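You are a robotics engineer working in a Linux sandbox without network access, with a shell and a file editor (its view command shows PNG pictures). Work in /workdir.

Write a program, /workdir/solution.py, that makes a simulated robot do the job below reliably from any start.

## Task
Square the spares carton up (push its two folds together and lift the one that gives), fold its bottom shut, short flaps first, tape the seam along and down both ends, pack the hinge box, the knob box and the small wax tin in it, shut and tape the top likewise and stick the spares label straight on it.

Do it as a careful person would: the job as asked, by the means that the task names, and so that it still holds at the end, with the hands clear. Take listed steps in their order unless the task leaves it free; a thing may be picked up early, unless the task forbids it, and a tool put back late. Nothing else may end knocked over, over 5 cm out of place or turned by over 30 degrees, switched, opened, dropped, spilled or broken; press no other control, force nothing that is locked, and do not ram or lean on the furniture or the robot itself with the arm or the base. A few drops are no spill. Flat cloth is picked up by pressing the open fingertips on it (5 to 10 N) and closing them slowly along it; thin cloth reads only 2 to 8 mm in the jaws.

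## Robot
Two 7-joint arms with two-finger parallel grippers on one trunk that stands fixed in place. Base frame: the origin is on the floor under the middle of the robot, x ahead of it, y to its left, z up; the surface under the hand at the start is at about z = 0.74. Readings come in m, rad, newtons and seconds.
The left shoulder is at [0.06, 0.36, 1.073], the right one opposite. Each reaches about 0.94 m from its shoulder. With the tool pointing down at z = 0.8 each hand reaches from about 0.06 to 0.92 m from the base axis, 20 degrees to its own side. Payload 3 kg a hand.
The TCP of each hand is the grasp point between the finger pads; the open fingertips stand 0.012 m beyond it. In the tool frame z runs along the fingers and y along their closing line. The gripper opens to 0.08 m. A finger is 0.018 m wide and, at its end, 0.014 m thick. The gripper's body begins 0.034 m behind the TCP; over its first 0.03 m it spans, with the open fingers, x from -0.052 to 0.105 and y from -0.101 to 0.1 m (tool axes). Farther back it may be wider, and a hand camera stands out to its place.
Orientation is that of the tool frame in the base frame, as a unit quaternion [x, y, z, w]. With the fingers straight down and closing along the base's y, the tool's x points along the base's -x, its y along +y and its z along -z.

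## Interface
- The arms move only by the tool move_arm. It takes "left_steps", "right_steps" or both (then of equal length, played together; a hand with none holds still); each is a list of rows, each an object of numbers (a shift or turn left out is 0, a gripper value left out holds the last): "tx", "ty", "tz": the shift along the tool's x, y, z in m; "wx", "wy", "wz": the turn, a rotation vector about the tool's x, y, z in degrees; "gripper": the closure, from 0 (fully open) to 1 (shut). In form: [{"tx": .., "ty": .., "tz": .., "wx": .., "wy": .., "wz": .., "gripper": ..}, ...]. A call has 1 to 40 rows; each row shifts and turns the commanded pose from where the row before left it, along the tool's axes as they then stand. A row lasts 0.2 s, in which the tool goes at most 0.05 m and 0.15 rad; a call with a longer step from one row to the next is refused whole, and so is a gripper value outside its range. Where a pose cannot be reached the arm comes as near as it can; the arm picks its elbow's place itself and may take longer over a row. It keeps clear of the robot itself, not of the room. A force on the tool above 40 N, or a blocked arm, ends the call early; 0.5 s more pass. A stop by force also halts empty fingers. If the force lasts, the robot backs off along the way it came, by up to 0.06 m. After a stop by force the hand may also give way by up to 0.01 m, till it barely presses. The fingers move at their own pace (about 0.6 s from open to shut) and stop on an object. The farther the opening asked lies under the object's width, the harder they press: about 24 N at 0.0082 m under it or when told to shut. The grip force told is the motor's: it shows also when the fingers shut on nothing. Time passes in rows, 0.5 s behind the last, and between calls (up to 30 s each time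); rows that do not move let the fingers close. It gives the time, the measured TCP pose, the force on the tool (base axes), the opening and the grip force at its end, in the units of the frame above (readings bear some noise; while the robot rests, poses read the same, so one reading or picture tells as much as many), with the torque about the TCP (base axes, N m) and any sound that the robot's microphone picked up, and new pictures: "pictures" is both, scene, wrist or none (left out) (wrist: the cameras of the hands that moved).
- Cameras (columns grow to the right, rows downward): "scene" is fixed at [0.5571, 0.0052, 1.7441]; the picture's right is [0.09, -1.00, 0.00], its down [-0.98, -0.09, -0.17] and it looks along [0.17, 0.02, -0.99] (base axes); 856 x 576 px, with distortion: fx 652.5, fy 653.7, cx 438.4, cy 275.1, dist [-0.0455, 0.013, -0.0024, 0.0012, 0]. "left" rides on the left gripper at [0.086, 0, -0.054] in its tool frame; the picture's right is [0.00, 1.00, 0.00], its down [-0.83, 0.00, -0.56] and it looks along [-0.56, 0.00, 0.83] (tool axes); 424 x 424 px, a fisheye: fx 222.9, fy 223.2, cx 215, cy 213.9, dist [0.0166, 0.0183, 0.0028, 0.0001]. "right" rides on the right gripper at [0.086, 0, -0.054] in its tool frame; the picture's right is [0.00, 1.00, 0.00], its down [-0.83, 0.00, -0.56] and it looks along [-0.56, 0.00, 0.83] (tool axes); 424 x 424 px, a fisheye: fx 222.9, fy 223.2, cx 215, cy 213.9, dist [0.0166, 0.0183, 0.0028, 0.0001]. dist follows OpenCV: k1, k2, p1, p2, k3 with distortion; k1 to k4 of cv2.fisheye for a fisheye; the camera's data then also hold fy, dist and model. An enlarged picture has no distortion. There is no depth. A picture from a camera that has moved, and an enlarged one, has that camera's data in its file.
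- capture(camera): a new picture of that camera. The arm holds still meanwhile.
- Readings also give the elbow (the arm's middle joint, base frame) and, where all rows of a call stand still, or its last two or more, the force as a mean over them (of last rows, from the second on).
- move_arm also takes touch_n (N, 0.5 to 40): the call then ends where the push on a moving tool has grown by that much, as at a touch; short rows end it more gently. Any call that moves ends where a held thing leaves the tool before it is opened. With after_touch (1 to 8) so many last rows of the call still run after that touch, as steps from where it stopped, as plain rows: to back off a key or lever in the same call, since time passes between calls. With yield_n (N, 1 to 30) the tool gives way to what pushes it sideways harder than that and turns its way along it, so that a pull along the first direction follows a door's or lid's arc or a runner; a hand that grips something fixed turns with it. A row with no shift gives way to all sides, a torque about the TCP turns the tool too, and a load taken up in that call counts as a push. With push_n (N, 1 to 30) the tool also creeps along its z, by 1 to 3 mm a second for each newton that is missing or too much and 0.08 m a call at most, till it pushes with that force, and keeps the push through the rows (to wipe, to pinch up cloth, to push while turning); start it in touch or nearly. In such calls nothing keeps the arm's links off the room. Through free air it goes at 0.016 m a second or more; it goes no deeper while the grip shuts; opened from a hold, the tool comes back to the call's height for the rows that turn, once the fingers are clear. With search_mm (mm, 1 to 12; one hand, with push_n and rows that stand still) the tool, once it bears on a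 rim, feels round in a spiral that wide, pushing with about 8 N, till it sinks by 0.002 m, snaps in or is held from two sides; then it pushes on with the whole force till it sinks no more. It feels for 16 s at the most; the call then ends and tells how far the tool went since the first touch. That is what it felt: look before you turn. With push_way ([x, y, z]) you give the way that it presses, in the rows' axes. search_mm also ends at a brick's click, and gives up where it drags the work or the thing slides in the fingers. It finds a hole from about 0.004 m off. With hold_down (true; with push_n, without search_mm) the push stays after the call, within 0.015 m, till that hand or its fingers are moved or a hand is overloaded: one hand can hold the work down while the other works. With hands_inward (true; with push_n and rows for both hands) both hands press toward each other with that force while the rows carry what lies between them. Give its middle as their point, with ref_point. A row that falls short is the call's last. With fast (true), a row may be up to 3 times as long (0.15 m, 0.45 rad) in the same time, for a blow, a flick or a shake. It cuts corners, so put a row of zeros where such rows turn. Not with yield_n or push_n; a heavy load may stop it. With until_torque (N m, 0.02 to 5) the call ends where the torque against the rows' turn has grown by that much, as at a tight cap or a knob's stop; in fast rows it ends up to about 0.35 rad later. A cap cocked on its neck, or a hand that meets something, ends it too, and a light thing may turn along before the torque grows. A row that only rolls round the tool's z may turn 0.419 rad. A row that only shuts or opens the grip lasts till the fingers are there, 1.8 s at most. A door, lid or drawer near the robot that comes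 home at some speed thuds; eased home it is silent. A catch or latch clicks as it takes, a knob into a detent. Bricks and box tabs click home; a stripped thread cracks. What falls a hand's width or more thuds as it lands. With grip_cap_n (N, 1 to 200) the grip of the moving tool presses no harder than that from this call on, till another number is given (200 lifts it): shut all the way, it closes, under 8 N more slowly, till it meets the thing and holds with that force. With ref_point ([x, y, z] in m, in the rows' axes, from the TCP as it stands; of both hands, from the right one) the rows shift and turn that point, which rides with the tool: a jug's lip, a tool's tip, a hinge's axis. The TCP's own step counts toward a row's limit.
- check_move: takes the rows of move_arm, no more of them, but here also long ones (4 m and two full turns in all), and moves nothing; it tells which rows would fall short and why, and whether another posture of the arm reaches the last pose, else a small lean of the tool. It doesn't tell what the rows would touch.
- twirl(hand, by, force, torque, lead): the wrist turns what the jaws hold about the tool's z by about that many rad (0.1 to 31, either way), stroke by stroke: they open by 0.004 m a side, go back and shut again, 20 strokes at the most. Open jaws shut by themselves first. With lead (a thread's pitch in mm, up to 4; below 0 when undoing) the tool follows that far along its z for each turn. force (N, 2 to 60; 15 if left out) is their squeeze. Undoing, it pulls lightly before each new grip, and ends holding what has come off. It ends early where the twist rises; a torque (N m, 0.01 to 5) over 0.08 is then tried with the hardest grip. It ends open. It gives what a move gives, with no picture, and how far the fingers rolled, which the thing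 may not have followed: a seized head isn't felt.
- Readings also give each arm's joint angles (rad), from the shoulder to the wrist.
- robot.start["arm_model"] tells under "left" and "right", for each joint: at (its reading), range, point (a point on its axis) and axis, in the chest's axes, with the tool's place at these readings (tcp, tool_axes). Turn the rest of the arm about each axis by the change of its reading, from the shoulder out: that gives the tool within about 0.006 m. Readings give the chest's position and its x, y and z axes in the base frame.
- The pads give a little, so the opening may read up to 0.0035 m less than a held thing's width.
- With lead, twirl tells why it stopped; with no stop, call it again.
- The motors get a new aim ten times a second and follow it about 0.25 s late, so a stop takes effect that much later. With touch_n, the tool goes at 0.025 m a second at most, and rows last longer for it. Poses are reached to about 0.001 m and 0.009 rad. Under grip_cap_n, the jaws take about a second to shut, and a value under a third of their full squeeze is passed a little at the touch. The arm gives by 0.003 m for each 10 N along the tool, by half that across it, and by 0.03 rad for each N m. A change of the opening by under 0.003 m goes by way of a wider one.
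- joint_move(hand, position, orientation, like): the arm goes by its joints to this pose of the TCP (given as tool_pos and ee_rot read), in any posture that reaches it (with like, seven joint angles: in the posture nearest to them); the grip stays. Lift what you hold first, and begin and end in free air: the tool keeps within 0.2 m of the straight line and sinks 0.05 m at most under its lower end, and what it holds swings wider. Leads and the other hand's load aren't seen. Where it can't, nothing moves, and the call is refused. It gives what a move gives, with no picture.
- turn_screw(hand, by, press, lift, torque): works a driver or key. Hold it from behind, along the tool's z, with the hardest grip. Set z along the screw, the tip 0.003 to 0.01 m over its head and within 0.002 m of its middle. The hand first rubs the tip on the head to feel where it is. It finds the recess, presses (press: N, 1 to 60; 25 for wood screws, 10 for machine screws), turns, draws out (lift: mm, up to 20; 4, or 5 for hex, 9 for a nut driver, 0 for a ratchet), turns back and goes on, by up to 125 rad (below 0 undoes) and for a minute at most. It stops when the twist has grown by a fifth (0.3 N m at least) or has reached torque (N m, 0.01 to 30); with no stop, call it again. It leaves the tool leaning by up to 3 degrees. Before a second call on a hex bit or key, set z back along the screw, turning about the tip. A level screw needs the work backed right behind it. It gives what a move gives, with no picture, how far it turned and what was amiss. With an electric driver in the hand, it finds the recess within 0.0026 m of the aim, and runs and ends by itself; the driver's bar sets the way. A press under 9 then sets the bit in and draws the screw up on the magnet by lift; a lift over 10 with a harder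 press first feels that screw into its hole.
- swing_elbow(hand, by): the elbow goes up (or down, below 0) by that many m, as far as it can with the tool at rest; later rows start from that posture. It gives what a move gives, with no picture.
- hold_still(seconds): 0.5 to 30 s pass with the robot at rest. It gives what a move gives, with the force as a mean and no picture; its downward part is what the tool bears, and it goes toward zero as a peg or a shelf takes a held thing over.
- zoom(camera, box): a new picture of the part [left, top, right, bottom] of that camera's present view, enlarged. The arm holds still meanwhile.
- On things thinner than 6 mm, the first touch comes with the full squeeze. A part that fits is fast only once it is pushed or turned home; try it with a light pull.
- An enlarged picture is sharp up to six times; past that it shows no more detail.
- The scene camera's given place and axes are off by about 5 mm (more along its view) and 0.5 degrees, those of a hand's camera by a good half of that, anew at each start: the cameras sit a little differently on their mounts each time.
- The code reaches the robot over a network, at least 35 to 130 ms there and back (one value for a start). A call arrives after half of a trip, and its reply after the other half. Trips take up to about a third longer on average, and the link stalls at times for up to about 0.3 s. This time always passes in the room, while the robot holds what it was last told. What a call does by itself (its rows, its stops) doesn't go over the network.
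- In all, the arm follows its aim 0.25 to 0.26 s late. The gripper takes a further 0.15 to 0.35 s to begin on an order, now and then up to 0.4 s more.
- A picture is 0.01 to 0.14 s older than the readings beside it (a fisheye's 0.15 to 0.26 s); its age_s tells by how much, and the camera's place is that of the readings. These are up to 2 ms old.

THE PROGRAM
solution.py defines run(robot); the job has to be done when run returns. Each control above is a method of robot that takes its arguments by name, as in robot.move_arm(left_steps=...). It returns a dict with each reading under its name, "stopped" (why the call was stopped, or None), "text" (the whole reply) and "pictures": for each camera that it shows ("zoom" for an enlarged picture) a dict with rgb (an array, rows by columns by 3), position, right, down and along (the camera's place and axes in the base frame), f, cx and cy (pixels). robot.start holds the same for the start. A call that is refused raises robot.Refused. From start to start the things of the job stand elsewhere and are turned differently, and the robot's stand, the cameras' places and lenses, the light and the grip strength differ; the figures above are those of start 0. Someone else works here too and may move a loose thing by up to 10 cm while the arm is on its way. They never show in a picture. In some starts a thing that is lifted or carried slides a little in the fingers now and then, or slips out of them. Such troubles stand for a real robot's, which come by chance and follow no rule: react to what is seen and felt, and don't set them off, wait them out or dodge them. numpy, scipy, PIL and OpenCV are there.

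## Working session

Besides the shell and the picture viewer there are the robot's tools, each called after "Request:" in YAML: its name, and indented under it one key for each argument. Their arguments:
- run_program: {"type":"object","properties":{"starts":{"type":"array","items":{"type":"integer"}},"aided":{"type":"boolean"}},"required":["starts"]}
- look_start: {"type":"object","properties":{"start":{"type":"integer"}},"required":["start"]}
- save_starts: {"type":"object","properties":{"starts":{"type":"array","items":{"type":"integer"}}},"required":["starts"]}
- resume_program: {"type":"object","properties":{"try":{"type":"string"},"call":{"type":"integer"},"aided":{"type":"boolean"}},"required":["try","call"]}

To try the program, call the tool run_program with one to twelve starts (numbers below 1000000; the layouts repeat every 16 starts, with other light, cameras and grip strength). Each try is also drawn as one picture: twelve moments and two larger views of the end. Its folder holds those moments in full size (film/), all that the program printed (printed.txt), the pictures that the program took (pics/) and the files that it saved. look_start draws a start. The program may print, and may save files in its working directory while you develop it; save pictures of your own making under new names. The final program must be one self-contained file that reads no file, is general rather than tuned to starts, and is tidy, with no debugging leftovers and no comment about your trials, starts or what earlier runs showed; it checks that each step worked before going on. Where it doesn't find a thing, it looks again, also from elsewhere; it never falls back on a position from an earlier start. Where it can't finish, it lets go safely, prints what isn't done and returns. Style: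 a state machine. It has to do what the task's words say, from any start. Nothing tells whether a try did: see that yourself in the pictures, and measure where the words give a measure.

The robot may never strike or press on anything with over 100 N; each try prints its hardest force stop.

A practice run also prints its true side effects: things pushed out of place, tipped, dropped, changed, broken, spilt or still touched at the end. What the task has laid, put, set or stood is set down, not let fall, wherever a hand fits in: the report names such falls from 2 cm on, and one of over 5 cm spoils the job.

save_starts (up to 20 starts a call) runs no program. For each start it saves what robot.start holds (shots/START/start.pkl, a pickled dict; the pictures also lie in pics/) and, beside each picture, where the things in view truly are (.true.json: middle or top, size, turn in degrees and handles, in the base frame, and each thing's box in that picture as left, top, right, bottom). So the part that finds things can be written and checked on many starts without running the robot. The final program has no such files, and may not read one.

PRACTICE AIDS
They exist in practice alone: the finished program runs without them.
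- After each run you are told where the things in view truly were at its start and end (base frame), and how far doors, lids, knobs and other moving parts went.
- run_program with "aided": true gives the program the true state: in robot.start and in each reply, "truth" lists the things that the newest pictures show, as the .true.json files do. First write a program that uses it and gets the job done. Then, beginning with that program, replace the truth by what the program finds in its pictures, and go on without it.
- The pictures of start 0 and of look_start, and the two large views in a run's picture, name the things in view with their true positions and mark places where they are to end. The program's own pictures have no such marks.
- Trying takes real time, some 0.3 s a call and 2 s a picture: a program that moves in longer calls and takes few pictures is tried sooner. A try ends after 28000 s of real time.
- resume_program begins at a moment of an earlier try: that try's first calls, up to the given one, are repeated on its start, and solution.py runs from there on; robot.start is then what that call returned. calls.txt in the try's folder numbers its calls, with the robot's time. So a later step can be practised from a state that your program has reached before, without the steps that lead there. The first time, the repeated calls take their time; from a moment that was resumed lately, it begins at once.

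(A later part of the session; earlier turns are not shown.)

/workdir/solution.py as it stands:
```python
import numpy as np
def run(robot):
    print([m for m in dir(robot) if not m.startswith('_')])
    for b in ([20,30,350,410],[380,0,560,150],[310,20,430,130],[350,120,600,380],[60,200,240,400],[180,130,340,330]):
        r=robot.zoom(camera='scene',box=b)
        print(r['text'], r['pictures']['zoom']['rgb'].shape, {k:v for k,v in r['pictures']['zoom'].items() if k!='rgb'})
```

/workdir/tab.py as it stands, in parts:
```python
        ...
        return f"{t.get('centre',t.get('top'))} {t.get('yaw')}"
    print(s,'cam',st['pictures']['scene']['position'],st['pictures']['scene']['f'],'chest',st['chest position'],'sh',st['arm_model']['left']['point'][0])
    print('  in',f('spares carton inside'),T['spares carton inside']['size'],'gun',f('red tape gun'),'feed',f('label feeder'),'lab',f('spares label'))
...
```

Request:
run_program:
  starts: [6]
  aided: true

```text
start 6: the program ran to its end; ended at 1 s after 6 calls; force stops 0; side effects: none; picture: runs/002_start6/film.png
truly, at the start (base frame, m): spares carton middle [0.724, 0.052, 0.742], turned -103.0 degrees; hinge box middle [0.748, 0.357, 0.755], turned 94.0 degrees; spares carton inside top [0.681, 0.062, 0.823], turned -103.0 degrees; knob box middle [0.737, 0.23, 0.758], turned -12.0 degrees; small wax tin middle [0.896, 0.216, 0.757], turned 48.0 degrees; spares label middle [0.913, -0.335, 0.815], turned -75.0 degrees; spares carton right bottom flap middle [0.595, -0.113, 0.745], turned to -0.0 degrees (shut 90.0, open 0.0); spares carton back bottom flap middle [0.598, -0.083, 0.751], turned to 0.0 degrees (shut 90.0, open 0.0); spares carton left bottom flap middle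 [0.646, 0.101, 0.748], turned to 0.0 degrees (shut 90.0, open 0.0); spares carton front bottom flap middle [0.636, 0.073, 0.742], turned to 0.0 degrees (shut 90.0, open 0.0); spares carton back wall middle [0.687, -0.104, 0.751], turned to 178.0 degrees (shut 90.0, open 0.0); spares carton left wall middle [0.731, 0.081, 0.748], turned to 2.0 degrees (shut 90.0, open 0.0); spares carton back top flap middle [0.776, -0.125, 0.751], turned to 0.0 degrees (shut 90.0, open 0.0); red tape gun middle [0.748, -0.384, 0.769], turned 82.0 degrees
truly, at the end (base frame, m): spares carton middle [0.724, 0.052, 0.742], turned -103.0 degrees; hinge box middle [0.748, 0.357, 0.755], turned 94.0 degrees; spares carton inside top [0.681, 0.062, 0.823], turned -103.0 degrees; knob box middle [0.737, 0.23, 0.758], turned -12.0 degrees; small wax tin middle [0.896, 0.216, 0.757], turned 48.0 degrees; spares label middle [0.913, -0.335, 0.815], turned -75.0 degrees; spares carton right bottom flap middle [0.595, -0.113, 0.745], turned to -0.0 degrees (shut 90.0, open 0.0); spares carton back bottom flap middle [0.598, -0.083, 0.751], turned to 0.0 degrees (shut 90.0, open 0.0); spares carton left bottom flap middle [0.646, 0.101, 0.748], turned to 0.0 degrees (shut 90.0, open 0.0); spares carton front bottom flap middle [0.636, 0.073, 0.742], turned to 0.0 degrees (shut 90.0, open 0.0); spares carton back wall middle [0.687, -0.104, 0.751], turned to 178.0 degrees (shut 90.0, open 0.0); spares carton left wall middle [0.731, 0.081, 0.748], turned to 2.0 degrees (shut 90.0, open 0.0); spares carton back top flap middle [0.776, -0.125, 0.751], turned to 0.0 degrees (shut 90.0, open 0.0); red tape gun middle [0.748, -0.384, 0.769], turned 82.0 degrees
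truly, parts that move: spares carton right bottom flap turns from 90 (shut) to 0 (open) degrees: -0 at the start, -0 to -0 on the way, -0 at the end; spares carton back bottom flap turns from 90 (shut) to 0 (open) degrees: 0 at the start, 0 to 0 on the way, 0 at the end; spares carton left bottom flap turns from 90 (shut) to 0 (open) degrees: 0 at the start, 0 to 0 on the way, 0 at the end; spares carton front bottom flap turns from 90 (shut) to 0 (open) degrees: 0 at the start, 0 to 0 on the way, 0 at the end; spares carton back wall turns from 90 (shut) to 0 (open) degrees: 178 at the start, 178 to 178 on the way, 178 at the end; spares carton left wall turns from 90 (shut) to 0 (open) degrees: 2 at the start, 2 to 2 on the way, 2 at the end; spares carton back top flap turns from 90 (shut) to 0 (open) degrees: 0 at the start, 0 to 0 on the way, 0 at the end
['Refused', 'start']
1.48 times; it has an f, cx and cy of its own (575, 856, 3) {'position': array([0.7138, 0.5492, 1.6024]), 'right': array([-0.995 , -0.0997,  0.    ]), 'down': array([-0.0863,  0.861 , -0.5012]), 'along': array([ 0.05  , -0.4987, -0.8653]), 'f': 915.8, 'cx': 694.1, 'cy': 369.5, 'age_s': 0.059}
3.80 times; it has an f, cx and cy of its own (575, 856, 3) {'position': array([0.7138, 0.5492, 1.6024]), 'right': array([-0.995 , -0.0997,  0.    ]), 'down': array([-0.0863,  0.861 , -0.5012]), 'along': array([ 0.05  , -0.4987, -0.8653]), 'f': 2348.4, 'cx': 307.5, 'cy': 1049.1, 'age_s': 0.122}
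5.16 times; it has an f, cx and cy of its own (575, 856, 3) {'position': array([0.7138, 0.5492, 1.6024]), 'right': array([-0.995 , -0.0997,  0.    ]), 'down': array([-0.0863,  0.861 , -0.5012]), 'along': array([ 0.05  , -0.4987, -0.8653]), 'f': 3193.3, 'cx': 784.3, 'cy': 1323.2, 'age_s': 0.062}
2.21 times; it has an f, cx and cy of its own (575, 856, 3) {'position': array([0.7138, 0.5492, 1.6024]), 'right': array([-0.995 , -0.0997,  0.    ]), 'down': array([-0.0863,  0.861 , -0.5012]), 'along': array([ 0.05  , -0.4987, -0.8653]), 'f': 1364.6, 'cx': 346.8, 'cy': 342.5, 'age_s': 0.058}
2.82 times; it has an f, cx and cy of its own (575, 856, 3) {'position': array([0.7138, 0.5492, 1.6024]), 'right': array([-0.995 , -0.0997,  0.    ]), 'down': array([-0.0863,  0.861 , -0.5012]), 'along': array([ 0.05  , -0.4987, -0.8653]), 'f': 1746.9, 'cx': 1255.5, 'cy': 213.6, 'age_s': 0.074}
2.85 times; it has an f, cx and cy of its own (575, 856, 3) {'position': array([0.7138, 0.5492, 1.6024]), 'right': array([-0.995 , -0.0997,  0.    ]), 'down': array([-0.0863,  0.861 , -0.5012]), 'along': array([ 0.05  , -0.4987, -0.8653]), 'f': 1764.4, 'cx': 940.9, 'cy': 416.1, 'age_s': 0.118}
```

```bash
cd /workdir; ls -R runs/002_start6; cat runs/002_start6/calls.txt; python3 -c "
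from PIL import Image
import glob
fs=sorted(glob.glob('runs/002_start6/pics/*zoom*.png'))
W=Image.new('RGB',(856*2,576*3))
for i,f in enumerate(fs): W.paste(Image.open(f),((i%2)*856,(i//2)*576))
W.save('pics/m.png')"
```

```text
runs/002_start6:
calls.txt
film
film.png
pics
printed.txt
solution.py

runs/002_start6/film:
00_0s.png
01_0s.png
02_0s.png
03_0s.png
04_0s.png
05_0s.png
06_1s.png
07_1s.png
08_1s.png
09_1s.png
10_1s.png
11_1s.png

runs/002_start6/pics:
000_left.json
000_left.png
000_right.json
000_right.png
000_scene.json
000_scene.png
001_zoom.json
001_zoom.png
002_zoom.json
002_zoom.png
003_zoom.json
003_zoom.png
004_zoom.json
004_zoom.png
005_zoom.json
005_zoom.png
006_zoom.json
006_zoom.png
1 0.1 s zoom
2 0.2 s zoom
3 0.4 s zoom
4 0.5 s zoom
5 0.7 s zoom
6 0.8 s zoom
```

View /workdir/pics/m.png

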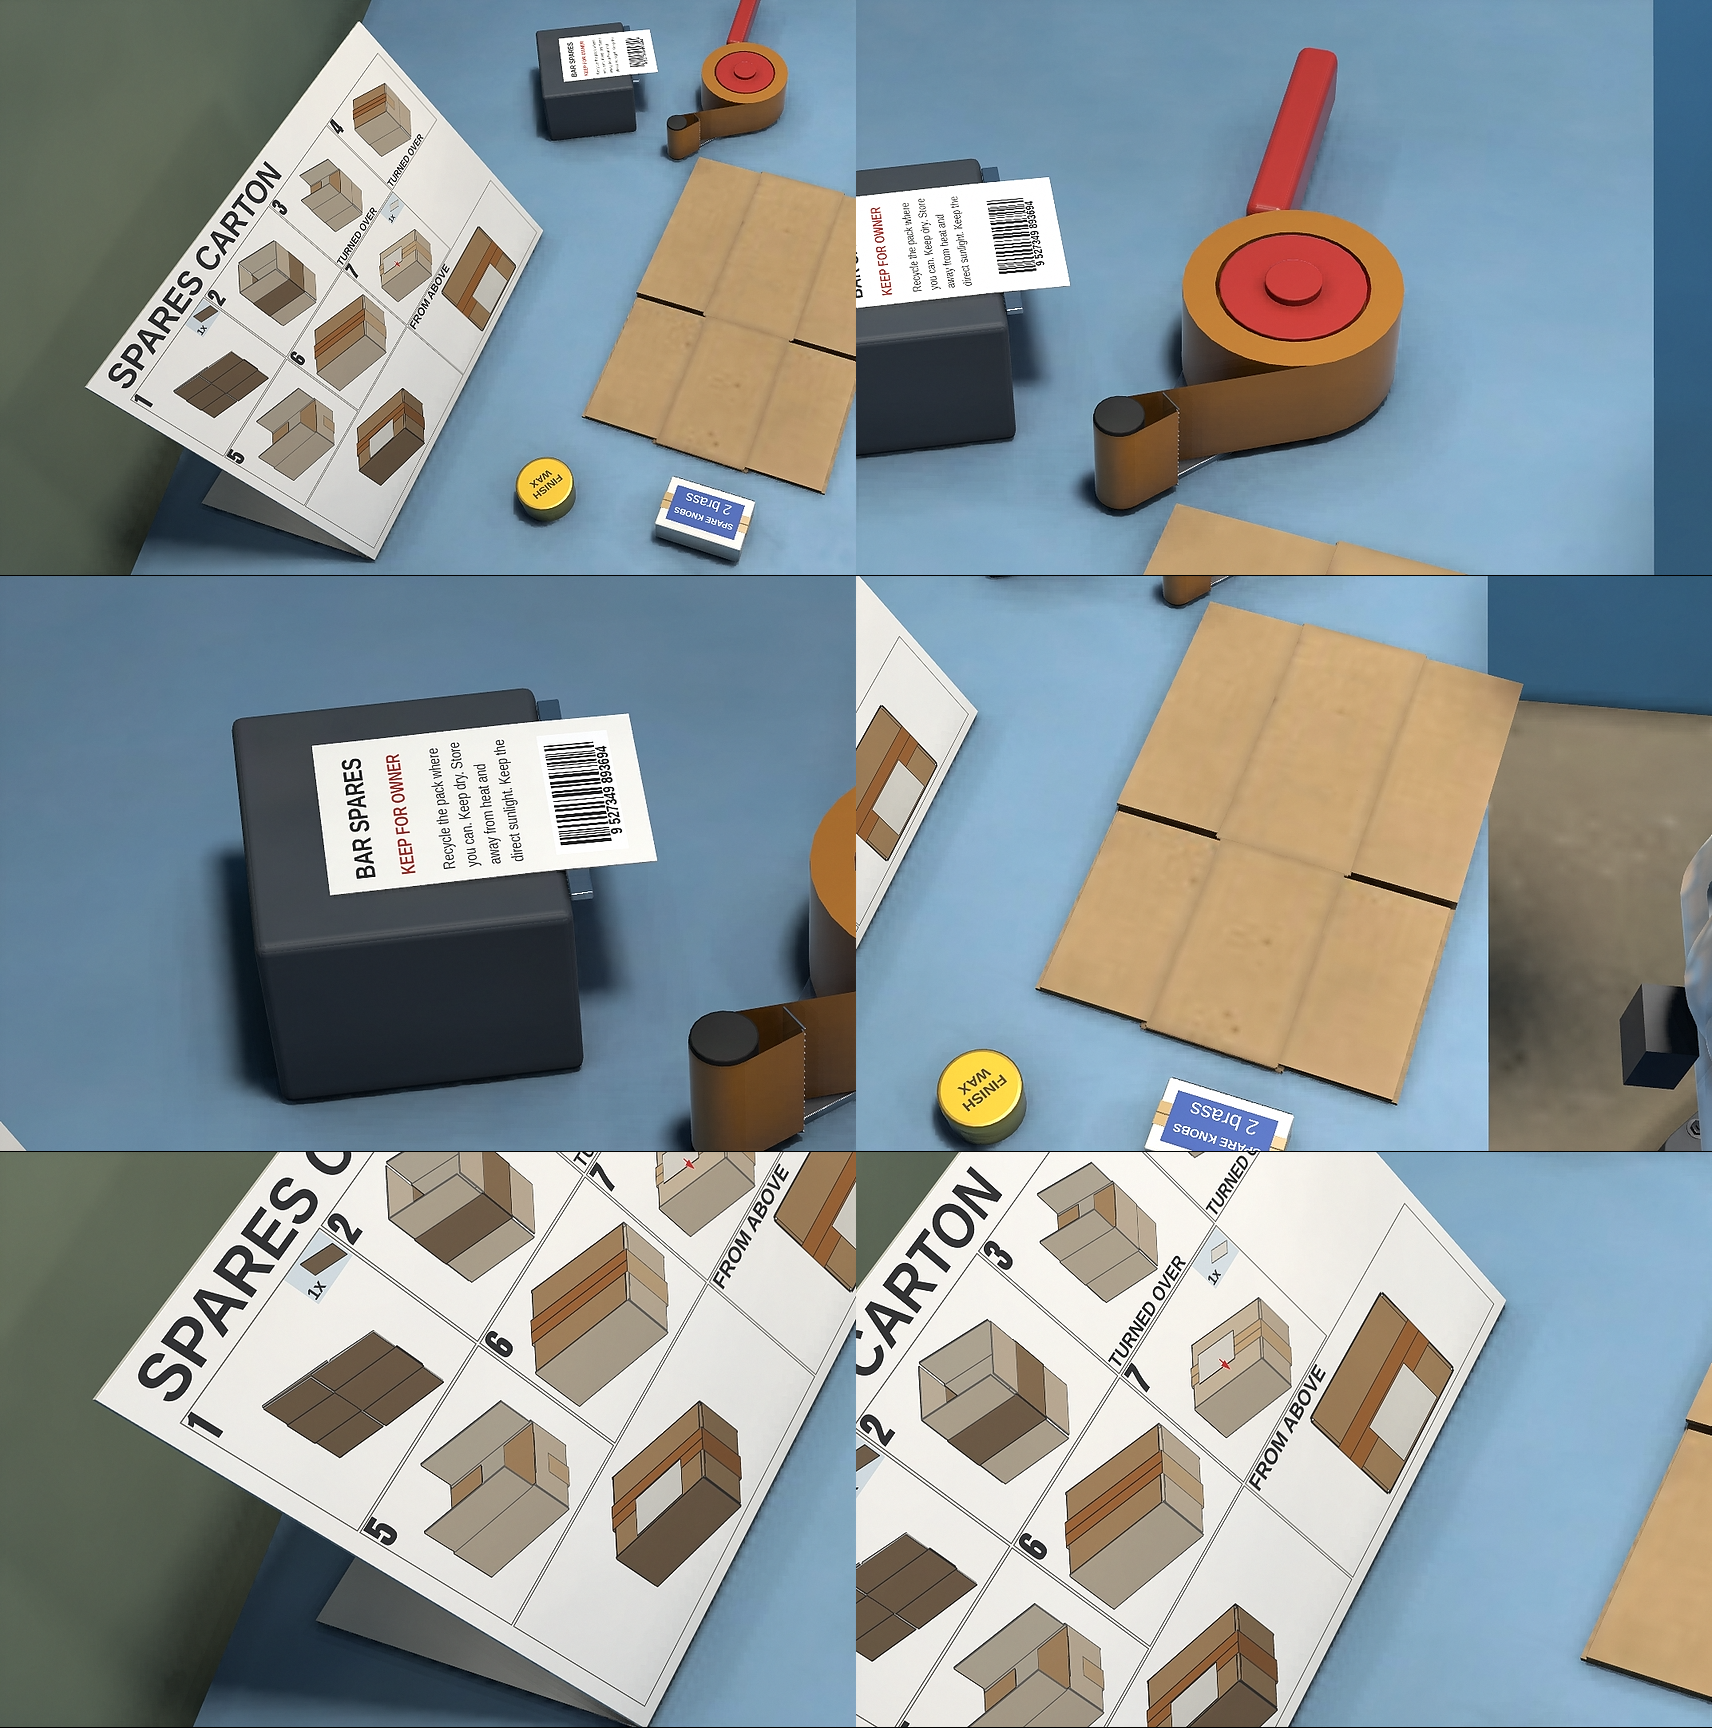

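View /workdir/runs/002_start6/film.png

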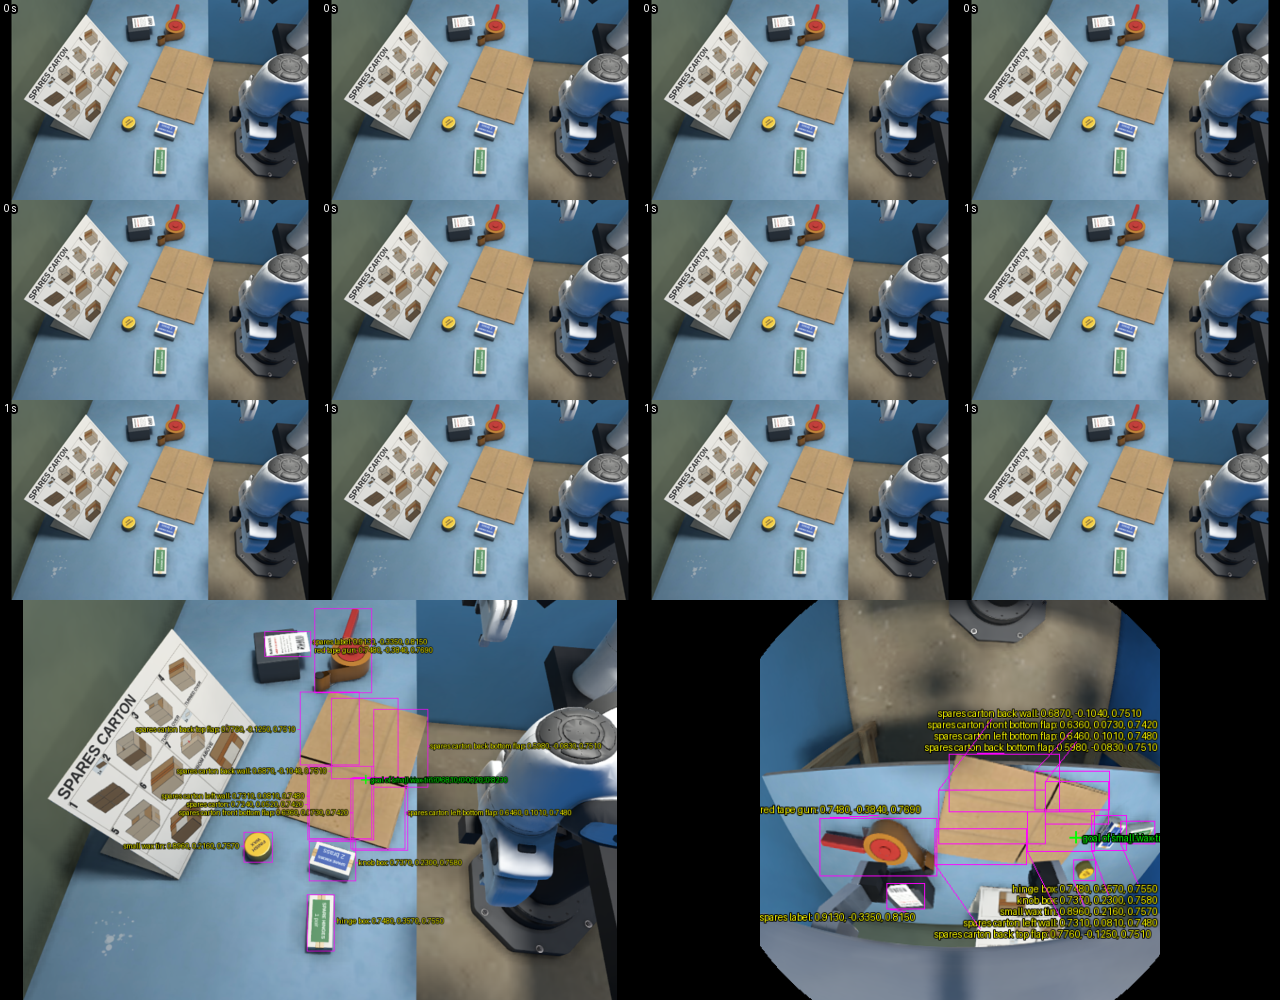

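```bash
mkdir -p /workdir/dev; cd /workdir/dev; cat > lib.py <<'E'
import numpy as np, cv2, time
from scipy.spatial.transform import Rotation as Rot
np.set_printoptions(precision=4,suppress=True,linewidth=160)
X,Y,Z=np.eye(3)
def unit(v):
    v=np.asarray(v,float); return v/np.linalg.norm(v)
def rot(axis,deg): return Rot.from_rotvec(unit(axis)*np.radians(deg)).as_matrix()
def pose(p,R=np.eye(3)):
    T=np.eye(4); T[:3,:3]=R; T[:3,3]=p; return T
def axes(z,x=None,y=None):
    z=unit(z)
    if x is not None:
        y=unit(np.cross(z,x)); x=np.cross(y,z)
    else:
        x=unit(np.cross(y,z)); y=np.cross(z,x)
    return np.column_stack([x,y,z])
DOWN=axes(-Z,x=-X)
def down(yaw): return rot(Z,yaw)@DOWN
inv=np.linalg.inv
def app(T,p): return np.asarray(p,float)@T[:3,:3].T+T[:3,3]
def shift(T,d):
    T=T.copy(); T[:3,3]+=d; return T
def turn(T,c,axis,deg):
    R=rot(axis,deg); return pose(c+R@(T[:3,3]-c),R@T[:3,:3])
def rv(R): return Rot.from_matrix(R).as_rotvec()
def blend(A,B,s):
    return pose(A[:3,3]+s*(B[:3,3]-A[:3,3]),A[:3,:3]@Rot.from_rotvec(s*rv(A[:3,:3].T@B[:3,:3])).as_matrix())
def nsteps(A,B,step,ang):
    return max(np.linalg.norm(B[:3,3]-A[:3,3])/step,np.linalg.norm(rv(A[:3,:3].T@B[:3,:3]))/ang)
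class Bot:
    def __init__(s,robot):
        s.r=robot; s.last=robot.start; s.cmd={h:s.meas(h) for h in ('left','right')}; s.truth={}; s.note(robot.start); s.n=0; s.verbose=True
    def note(s,r):
        for t in r.get('truth') or []: s.truth[t['name'].replace('spares carton ','')]=t
        if 'left_tool_pos' in r: s.last=r
        return r
    def meas(s,h): return pose(s.last[h+'_tool_pos'],Rot.from_quat(s.last[h+'_ee_rot']).as_matrix())
    def force(s,h): return np.array(s.last[h+'_ft_force'])
    def rows(s,A,Ts):
        out=[]
        for B in Ts:
            D=inv(A)@B; w=np.degrees(rv(D[:3,:3])); t=D[:3,3]
            out.append(dict(tx=float(t[0]),ty=float(t[1]),tz=float(t[2]),wx=float(w[0]),wy=float(w[1]),wz=float(w[2]))); A=B
        return out
    def go(s,left=None,right=None,step=0.04,ang=0.13,grip=None,tag='',**kw):
        W={h:([w] if isinstance(w,np.ndarray) else list(w)) for h,w in (('left',left),('right',right)) if w is not None}
        n=max(map(len,W.values()))
        for h in W: W[h]=[s.cmd[h]]+W[h]+[W[h][-1]]*(n-len(W[h]))
        P={h:[] for h in W}
        for i in range(n):
            k=max(1,int(np.ceil(max(nsteps(W[h][i],W[h][i+1],step,ang) for h in W)-1e-6)))
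            for h in W: P[h]+=[blend(W[h][i],W[h][i+1],(j+1)/k) for j in range(k)]
        N=len(next(iter(P.values())))
        for a in range(0,N,40):
            args={}
            for h in P:
                rows=s.rows(s.cmd[h],P[h][a:a+40])
                g=grip.get(h) if isinstance(grip,dict) else grip
                if g is not None and a==0: rows[0]['gripper']=float(g)
                args[h+'_steps']=rows
            r=s.note(s.r.move_arm(**args,**kw)); s.n+=1
            for h in P: s.cmd[h]=P[h][a:a+40][-1]
            if s.verbose: s.say(tag,P)
            if r['stopped'] or 'push_n' in kw or 'yield_n' in kw:
                for h in P: s.cmd[h]=s.meas(h)
            if r['stopped']: break
        return r
    def say(s,tag,hs=('left','right')):
        r=s.last; t=f"[{r['time']:.0f}] {tag}"
        for h in hs:
            M=s.meas(h); e=(M[:3,3]-s.cmd[h][:3,3])*1000; ea=np.degrees(np.linalg.norm(rv(M[:3,:3].T@s.cmd[h][:3,:3])))
            t+=f" {h[0]}:{M[:3,3].round(3)} e{e.round(0)} {ea:.1f}d F{s.force(h).round(1)} w{r[h+'_grip_width']*1000:.1f}"
        if r['stopped']: t+=' STOP '+str(r['stopped'])
        ex=[k for k in r if k not in ('stopped','text','pictures','truth','time','chest position','chest axes') and not k.startswith(('left_','right_'))]
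        for k in ex: t+=f" {k}={r[k]}"
        print(' '.join(t.split()))
    def grip(s,h,g,**kw):
        r=s.note(s.r.move_arm(**{h+'_steps':[{'gripper':float(g)}]},**kw)); s.say('grip',[h]); return r
    def jm(s,h,T,like=None):
        kw={} if like is None else {'like':[float(x) for x in like]}
        r=s.note(s.r.joint_move(hand=h,position=[float(x) for x in T[:3,3]],orientation=[float(x) for x in Rot.from_matrix(T[:3,:3]).as_quat()],**kw))
        s.cmd[h]=T; s.say('jm',[h]); return r
    def cap(s,c): return s.note(s.r.capture(camera=c))['pictures'][c]
    def zoom(s,c,box): return s.note(s.r.zoom(camera=c,box=[int(x) for x in box]))['pictures']['zoom']
    def cam(s,c):
        p=dict(s.r.start['pictures'][c]) if c in s.r.start.get('pictures',{}) else None
        if p is None or c!='scene': 
            if not hasattr(s,'cams'): s.cams={}
            if c=='scene':
                if c not in s.cams: s.cams[c]=s.cap(c)
                return s.cams[c]
            T=s.meas(c); R=T[:3,:3]
            p=dict(position=app(T,[.086,0,-.054]),right=R@Y,down=R@[-.8264,0,-.5631],along=R@[-.5631,0,.8264],f=222.9,fy=222.9,cx=212,cy=212,dist=[.0166,.0183,0,0],model='fisheye',rgb=np.zeros((424,424,3)))
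        return p
    def peek(s,c,P,rad):
        p=s.cam(c); u=project(p,np.array([P]))[0]; r=p['f']*rad/np.linalg.norm(P-np.array(p['position']))
        H,Wd=p['rgb'].shape[:2]
        return s.zoom(c,[max(0,u[0]-r),max(0,u[1]-r),min(Wd-1,u[0]+r),min(H-1,u[1]+r)])
    def angles(s):
        print('   ',' '.join(f"{''.join(w[0] for w in n.split())}={t['now']:.0f}" for n,t in sorted(s.truth.items()) if 'now' in t))
def project(p,P):
    P=np.asarray(P,float); d=P-p['position']
    x,y,z=d@p['right'],d@p['down'],d@p['along']
    k=p.get('dist'); m=p.get('model')
    if m=='fisheye':
        r=np.hypot(x,y)+1e-12; th=np.arctan2(r,z); t2=th*th
        td=th*(1+t2*(k[0]+t2*(k[1]+t2*(k[2]+t2*k[3])))); a,b=x/r*td,y/r*td
    else:
        a,b=x/z,y/z
        if k is not None:
            r2=a*a+b*b; g=1+r2*(k[0]+r2*(k[1]+r2*k[4]))
            a,b=a*g+2*k[2]*a*b+k[3]*(r2+2*a*a),b*g+k[2]*(r2+2*b*b)+2*k[3]*a*b
    return np.stack([p['cx']+p['f']*a,p['cy']+p.get('fy',p['f'])*b],-1)
E
cat > mk.sh <<'E'
#!/bin/bash
cd /workdir/dev; cat lib.py "$@" > ../solution.py
E
chmod +x mk.sh
cat > mont.py <<'E'
import sys,glob,os
from PIL import Image,ImageDraw
# usage: mont.py [run] [cols] [width] [pattern] [from] [to]
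a=sys.argv[1:]
run=sorted(glob.glob('/workdir/runs/*'))[-1] if not a or a[0]=='-' else glob.glob(f'/workdir/runs/{int(a[0]):03d}_*')[0]
cols=int(a[1]) if len(a)>1 else 3; w=int(a[2]) if len(a)>2 else 500
pat=a[3] if len(a)>3 else ''
fs=[f for f in sorted(glob.glob(run+f'/pics/*{pat}*.png')) if not os.path.basename(f).startswith('000')]
if len(a)>4: fs=fs[int(a[4]):int(a[5]) if len(a)>5 else None]
ims=[Image.open(f).convert('RGB') for f in fs]
ims=[i.resize((w,int(i.height*w/i.width)),Image.LANCZOS) for i in ims]
rows=[ims[i:i+cols] for i in range(0,len(ims),cols)]
W=Image.new('RGB',(w*min(cols,len(ims)),sum(max(i.height for i in r) for r in rows)))
y=0;k=0
for r in rows:
    for j,i in enumerate(r):
        ImageDraw.Draw(i).text((3,3),os.path.basename(fs[k])[:-4],fill=(255,255,0)); k+=1
        W.paste(i,(j*w,y))
    y+=max(i.height for i in r)
W.save('/workdir/pics/m.png'); print(run,len(fs),W.size)
E
cat > e1.py <<'E'
def run(robot):
    b=Bot(robot)
    g=b.truth['red tape gun']; c=np.array(g['centre']); print(g)
    # camera straight down over the gun
    R=rot(Y,34.27)@DOWN
    def over(P,h): return pose(P+[0,0,h]-R@[.086,0,-.054],R)
    r=b.go(right=over(c,0.25),tag='over'); print(r['text']); print(r.keys())
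    b.peek('right',c,0.17)
    b.go(right=over(c+[0.02,0.12,0],0.2),tag='over')
    b.peek('right',c+[0.02,0.12,0],0.06)
    b.go(right=over(c+[0.,-0.09,0],0.2),tag='over')
    b.peek('right',c+[0.,-0.09,0],0.08)
    b.go(right=pose([.55,-.1,1.0],DOWN),left=pose([.6,.25,1.0],axes(-Y,x=Z)))
    b.peek('left',np.array([.53,-.1,1.05]),0.13)
    b.go(right=pose([.55,-.1,1.0],down(90)))
    b.peek('left',np.array([.55,-.1,1.05]),0.13)
    b.grip('right',1)
    b.peek('left',np.array([.55,-.1,1.01]),0.05)
    print(list(b.truth))
E
./mk.sh e1.py
```

```text
(no output)
```

Request:
run_program:
  starts: [3]
  aided: true

```text
start 3: the program ran to its end; ended at 16 s after 12 calls; force stops 0; side effects: none; picture: runs/003_start3/film.png
truly, at the start (base frame, m): hinge box middle [0.779, 0.282, 0.755], turned 172.0 degrees; spares carton inside top [0.655, 0.0, 0.823], turned -90.0 degrees; knob box middle [0.597, 0.29, 0.758], turned -70.0 degrees; small wax tin middle [0.757, 0.182, 0.757], turned 26.0 degrees; spares label middle [0.815, -0.4, 0.815], turned -90.0 degrees; spares carton back bottom flap middle [0.609, -0.16, 0.751], turned to 0.0 degrees (shut 90.0, open 0.0); spares carton left bottom flap middle [0.613, 0.03, 0.748], turned to 0.0 degrees (shut 90.0, open 0.0); red tape gun middle [0.635, -0.466, 0.769], turned 82.0 degrees; spares carton back wall middle [0.7, -0.16, 0.751], turned to 178.0 degrees (shut 90.0, open 0.0); spares carton front bottom flap middle [0.609, 0.0, 0.742], turned to 0.0 degrees (shut 90.0, open 0.0); spares carton left wall middle [0.7, 0.03, 0.748], turned to 2.0 degrees (shut 90.0, open 0.0); spares carton back top flap middle [0.791, -0.16, 0.751], turned to 0.0 degrees (shut 90.0, open 0.0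); label feeder middle [0.841, -0.4, 0.777], turned -90.0 degrees
truly, at the end (base frame, m): hinge box middle [0.779, 0.282, 0.755], turned 172.0 degrees; spares carton inside top [0.655, 0.0, 0.823], turned -90.0 degrees; knob box middle [0.597, 0.29, 0.758], turned -70.0 degrees; small wax tin middle [0.757, 0.182, 0.757], turned 26.0 degrees; spares label middle [0.815, -0.4, 0.815], turned -90.0 degrees; spares carton back bottom flap middle [0.609, -0.16, 0.751], turned to 0.0 degrees (shut 90.0, open 0.0); spares carton front bottom flap middle [0.609, 0.0, 0.742], turned to 0.0 degrees (shut 90.0, open 0.0); spares carton left bottom flap middle [0.613, 0.03, 0.748], turned to 0.0 degrees (shut 90.0, open 0.0); spares carton back wall middle [0.7, -0.16, 0.751], turned to 178.0 degrees (shut 90.0, open 0.0); spares carton left wall middle [0.7, 0.03, 0.748], turned to 2.0 degrees (shut 90.0, open 0.0); spares carton back top flap middle [0.791, -0.16, 0.751], turned to 0.0 degrees (shut 90.0, open 0.0); spares carton front top flap middle [0.791, 0.0, 0.742], turned to 0.0 degrees (shut 90.0, open 0.0); spares carton left top flap middle [0.787, 0.03, 0.748], turned to 0.0 degrees (shut 90.0, open 0.0); red tape gun middle [0.635, -0.466, 0.769], turned 82.0 degrees
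truly, parts that move: spares carton back bottom flap turns from 90 (shut) to 0 (open) degrees: 0 at the start, 0 to 0 on the way, 0 at the end; spares carton left bottom flap turns from 90 (shut) to 0 (open) degrees: 0 at the start, 0 to 0 on the way, 0 at the end; spares carton back wall turns from 90 (shut) to 0 (open) degrees: 178 at the start, 178 to 178 on the way, 178 at the end; spares carton front bottom flap turns from 90 (shut) to 0 (open) degrees: 0 at the start, 0 to 0 on the way, 0 at the end; spares carton left wall turns from 90 (shut) to 0 (open) degrees: 2 at the start, 2 to 2 on the way, 2 at the end; spares carton back top flap turns from 90 (shut) to 0 (open) degrees: 0 at the start, 0 to 0 on the way, 0 at the end; spares carton right wall turns from 90 (shut) to 0 (open) degrees: 2 at the start, 2 to 2 on the way, 2 at the end; spares carton right bottom flap turns from 90 (shut) to 0 (open) degrees: -0 at the start, -0 to -0 on the way, -0 at the end
op_z': [0.74, 0.798], 'handles': [[0.639, -0.561, 0.769]]}
[2] over r:[ 0.675 -0.47 0.927] e[-1. -4. 1.] 0.3d F[-0.4 0.6 0.9] w80.0 right joints allow a turn about the tool's z of=[2.443, -3.84]
time: 2.0
left_tool_pos: [0.4926, 0.1978, 1.048]
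left_ee_rot: [0.001, 1.0, 0.0, 0.0]
left_ft_force: [-0.7, 0.6, -0.2]
left_moment: [0.01, 0.0, -0.03]
left_grip_width: 0.08
left_grip_force: 0.1
left_joint angles: [0.244, -0.229, 0.11, 2.386, 0.03, 0.983, 0.335]
left_elbow: [0.0659, 0.3471, 1.3963]
right_tool_pos: [0.6748, -0.4704, 0.9274]
right_ee_rot: [-0.001, 0.956, 0.002, -0.293]
right_ft_force: [-0.4, 0.6, 0.9]
right_moment: [-0.05, -0.05, 0.02]
right_grip_width: 0.08
right_grip_force: 0.1
right_joint angles: [-0.108, 0.796, -0.063, 1.213, -0.044, 1.723, -0.161]
right_elbow: [0.3423, -0.3967, 1.2366]
right joints allow a turn about the tool's z of: [2.443, -3.84]
chest position: [-0.0003, 0.0003, 1.0731]
chest axes: [[1.0, 0.0, 0.0003], [0.0, 1.0, -0.0003], [-0.0003, 0.0003, 1.0]]
dict_keys(['stopped', 'text', 'time', 'left_tool_pos', 'left_ee_rot', 'left_ft_force', 'left_moment', 'left_grip_width', 'left_grip_force', 'left_joint angles', 'left_elbow', 'right_tool_pos', 'right_ee_rot', 'right_ft_force', 'right_moment', 'right_grip_width', 'right_grip_force', 'right_joint angles', 'right_elbow', "right joints allow a turn about the tool's z of", 'chest position', 'chest axes', 'truth', 'pictures'])
[4] over r:[ 0.693 -0.347 0.878] e[-3. -1. 2.] 0.1d F[ 0.5 -0.8 -0.1] w80.0 right joints allow a turn about the tool's z of=[2.269, -4.014]
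[5] over r:[ 0.679 -0.556 0.876] e[3. 0. 0.] 0.2d F[ 0.5 1. -0.6] w80.0 right joints allow a turn about the tool's z of=[2.618, -3.665]
[10] l:[0.601 0.25 1. ] e[ 1. 0. -0.] 0.2d F[0.1 0. 0. ] w80.0 r:[ 0.551 -0.102 1.003] e[ 1. -3. 3.] 0.3d F[ 0.2 -0.1 0.4] w80.0 left joints allow a turn about the tool's z of=[4.189, -1.396] right joints allow a turn about the tool's z of=[1.571, -4.189]
[14] r:[ 0.55 -0.1 1. ] e[0. 0. 0.] 0.2d F[-0.3 0.4 -0.6] w80.0 right joints allow a turn about the tool's z of=[3.142, -2.618]
[16] grip r:[ 0.55 -0.1 1. ] e[0. 0. 0.] 0.3d F[-0.6 -0.3 1.3] w0.2 right joints allow a turn about the tool's z of=[3.142, -2.618]
['hinge box', 'inside', 'knob box', 'small wax tin', 'spares label', 'back bottom flap', 'left bottom flap', 'red tape gun', 'back wall', 'front bottom flap', 'left wall', 'back top flap', 'label feeder', 'right wall', 'right bottom flap', 'right top flap', 'front top flap', 'left top flap']
```

```bash
cd /workdir; python3 dev/mont.py - 3 560
```

```text
/workdir/runs/003_start3 6 (1680, 1120)
```

View /workdir/pics/m.png

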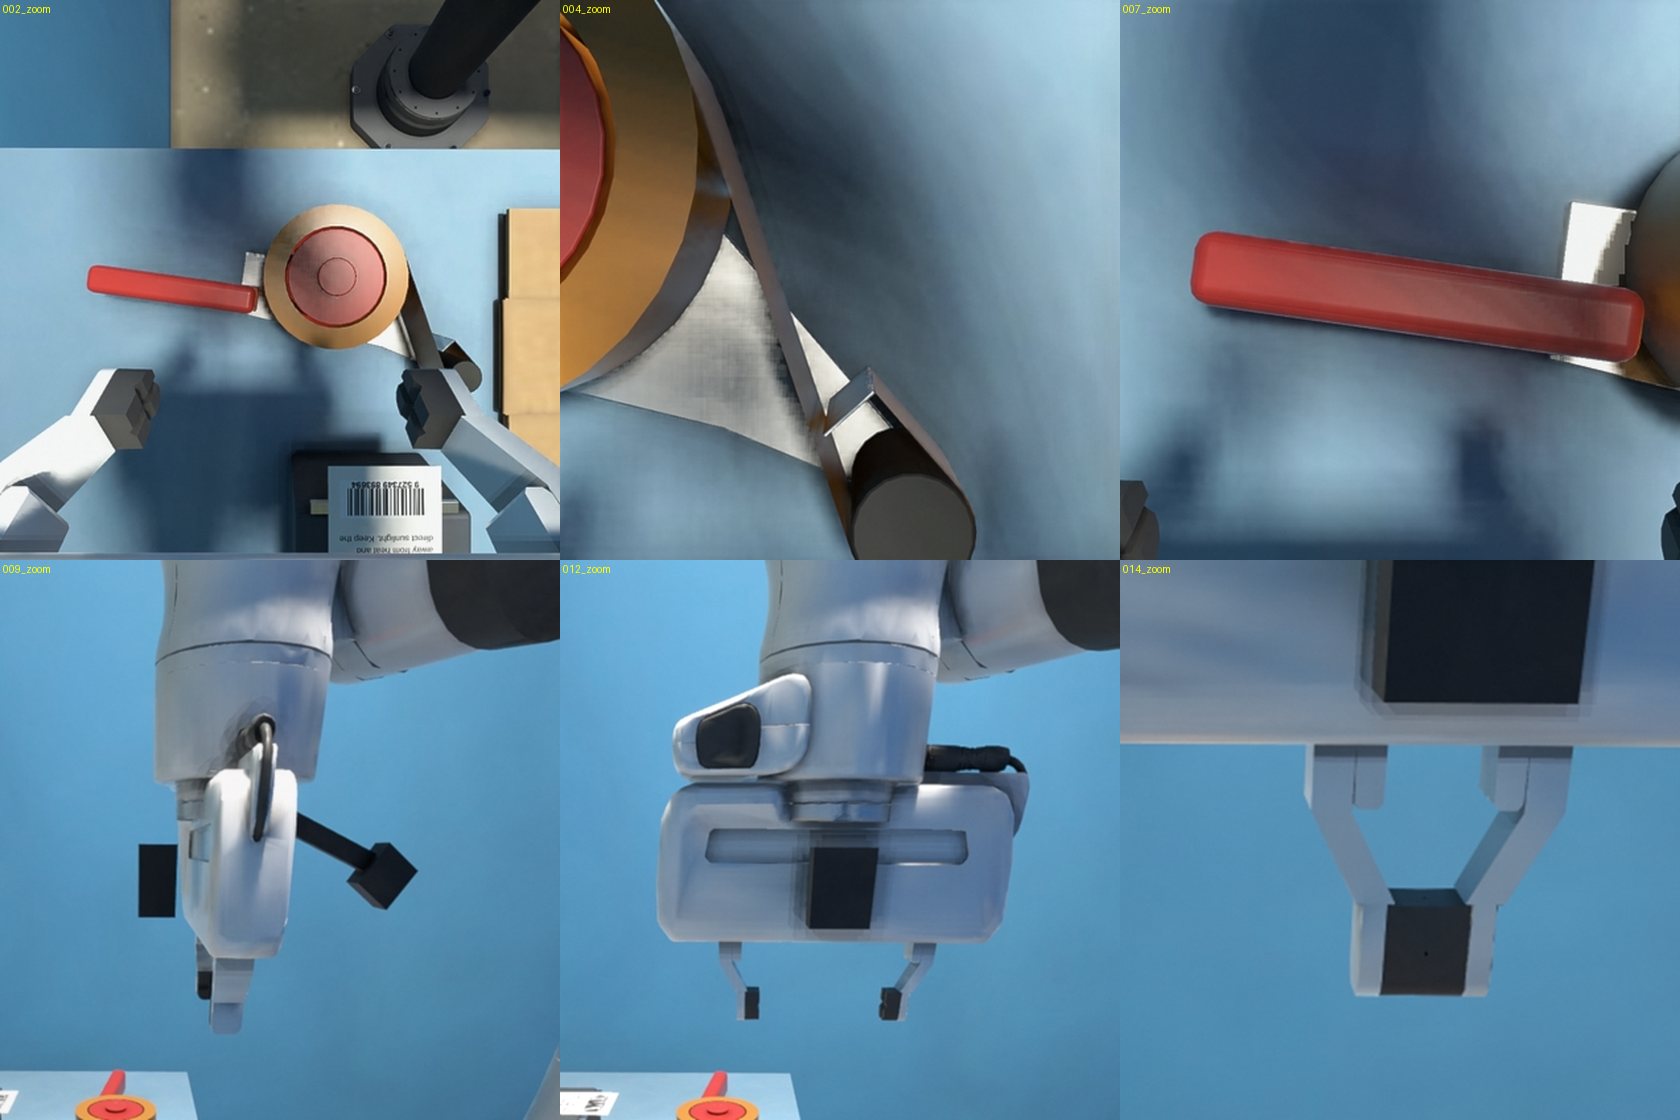

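```bash
cd /workdir/dev; sed -i "s/and not k.startswith(('left_','right_'))/and not k.startswith(('left','right'))/" lib.py; cat > rect.py <<'E'
import json,numpy as np,cv2
from lib import *
def load(f):
    p=json.load(open(f+'.json')); p={k:(np.array(v) if isinstance(v,list) else v) for k,v in p.items()}
    p['rgb']=cv2.imread(f+'.png')[:,:,::-1].copy(); return p
def rect(p,o,u,v,ur,vr,res,grid=0.01):
    a=np.arange(ur[0],ur[1],res); c=np.arange(vr[1],vr[0],-res)
    A,C=np.meshgrid(a,c); P=np.array(o)+A[...,None]*np.array(u)+C[...,None]*np.array(v)
    uv=project(p,P).astype(np.float32)
    im=cv2.remap(p['rgb'],uv[...,0],uv[...,1],cv2.INTER_CUBIC)
    if grid:
        ov=im.copy()
        for k in range(int(np.ceil(ur[0]/grid)),int(np.floor(ur[1]/grid))+1):
            x=int(round((k*grid-ur[0])/res)); cv2.line(ov,(x,0),(x,im.shape[0]),(0,255,0) if k%5 else (255,255,0),1)
            if k%2==0: cv2.putText(im,str(int(round(k*grid*1000))),(x+1,10),0,.35,(255,0,255)); cv2.putText(ov,str(int(round(k*grid*1000))),(x+1,10),0,.35,(255,0,255))
        for k in range(int(np.ceil(vr[0]/grid)),int(np.floor(vr[1]/grid))+1):
            y=int(round((vr[1]-k*grid)/res)); cv2.line(ov,(0,y),(im.shape[1],y),(0,255,0) if k%5 else (255,255,0),1)
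            if k%2==0: cv2.putText(im,str(int(round(k*grid*1000))),(0,y-1),0,.35,(255,0,255)); cv2.putText(ov,str(int(round(k*grid*1000))),(0,y-1),0,.35,(255,0,255))
        im=cv2.addWeighted(im,.7,ov,.3,0)
    return im
def save(im,f='/workdir/pics/m.png'): cv2.imwrite(f,im[:,:,::-1])
def ray(p,uv):
    uv=np.array(uv,float); d=p['along']+(uv[0]-p['cx'])/p['f']*p['right']+(uv[1]-p['cy'])/p['f']*p['down']; return d
def onz(p,uv,z):
    d=ray(p,uv); return p['position']+d*(z-p['position'][2])/d[2]
E
python3 - <<'E'
from rect import *
d='/workdir/runs/003_start3/pics/'
u=rot(Z,82)@X; v=rot(Z,82)@Y
c=np.array([0.635,-0.466,0])
a=rect(load(d+'002_zoom'),c+[0,0,0.794],u,v,(-.17,.17),(-.08,.08),.0003)
b=rect(load(d+'004_zoom'),c+[0,0,0.794],u,v,(.08,.17),(-.08,.0),.00015)
e=rect(load(d+'007_zoom'),c+[0,0,0.784],u,v,(-.17,-.01),(-.08,.08),.0003)
h=min(b.shape[0],e.shape[0]); low=np.hstack([e[:h],b[:h]]); w=min(low.shape[1],a.shape[1])
save(np.vstack([a[:,:w],low[:,:w]]))
E
```

```text
(no output)
```

View /workdir/pics/m.png

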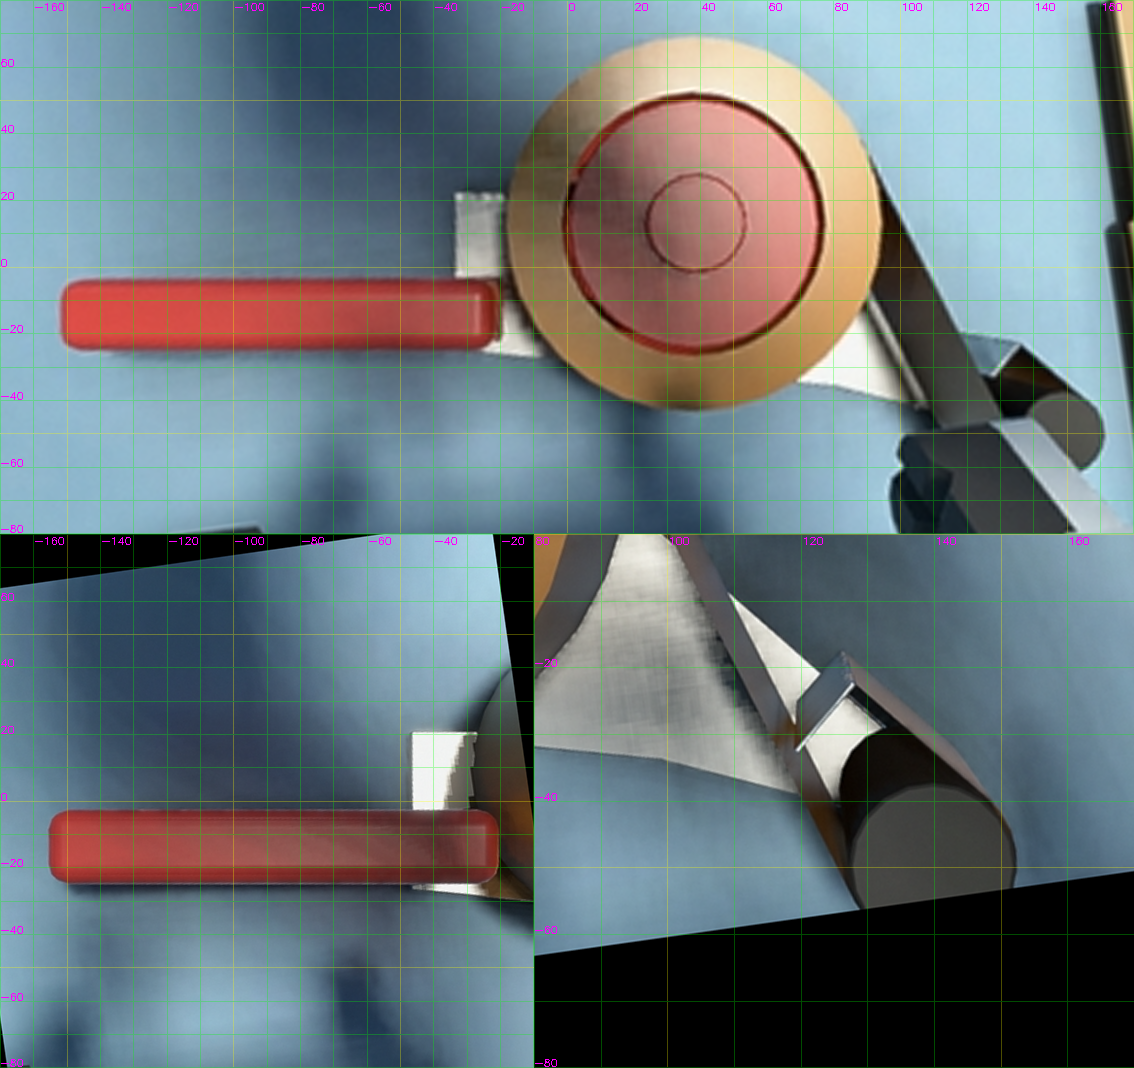

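```bash
cd /workdir/dev
cat > e2.py <<'E'
def look(b):
    b.cap('scene'); b.angles(); print('    in',b.truth['inside']['top'],b.truth['inside']['yaw'])
def run(robot):
    b=Bot(robot)
    A=np.array([.7,.21,.74]); B=np.array([.7,-.01,.7435]); C=np.array([.7,-.17,.74])
    RL=axes([0,-.7,-.7],x=[0,-1,1]); RR=down(-90)   # camera toward +y
    def tip(P,R,d): return pose(P-R@np.array(d),R)
    L=tip(A+[0,.022,.002],RL,[-.009,0,.012]); R=tip(C+[0,-.01,.002],RR,[.009,0,.012])
    b.go(left=shift(L,[0,0,.1]),right=shift(R,[0,0,.1]),grip=.5,tag='above')
    b.go(left=[L,L],right=[R,R],step=.02,tag='down')
    b.go(left=shift(L,[0,-.015,0]),right=shift(R,[0,.015,0]),step=.003,touch_n=4,tag='touch')
    look(b)
    L=b.cmd['left']; R=b.cmd['right']
    for i in range(3):
        R=shift(R,[0,.001,0]); b.go(right=R,left=L,tag='push')
    look(b)
    for th in (5,10,20,35,50):
        t=np.radians(th+2)
        T=shift(R,[0,.16*(1-np.cos(t)),.16*np.sin(t)-.0056])
        b.go(right=T,left=L,step=.006,tag=f'arc{th}'); look(b)
E
./mk.sh e2.py
```

```text
(no output)
```

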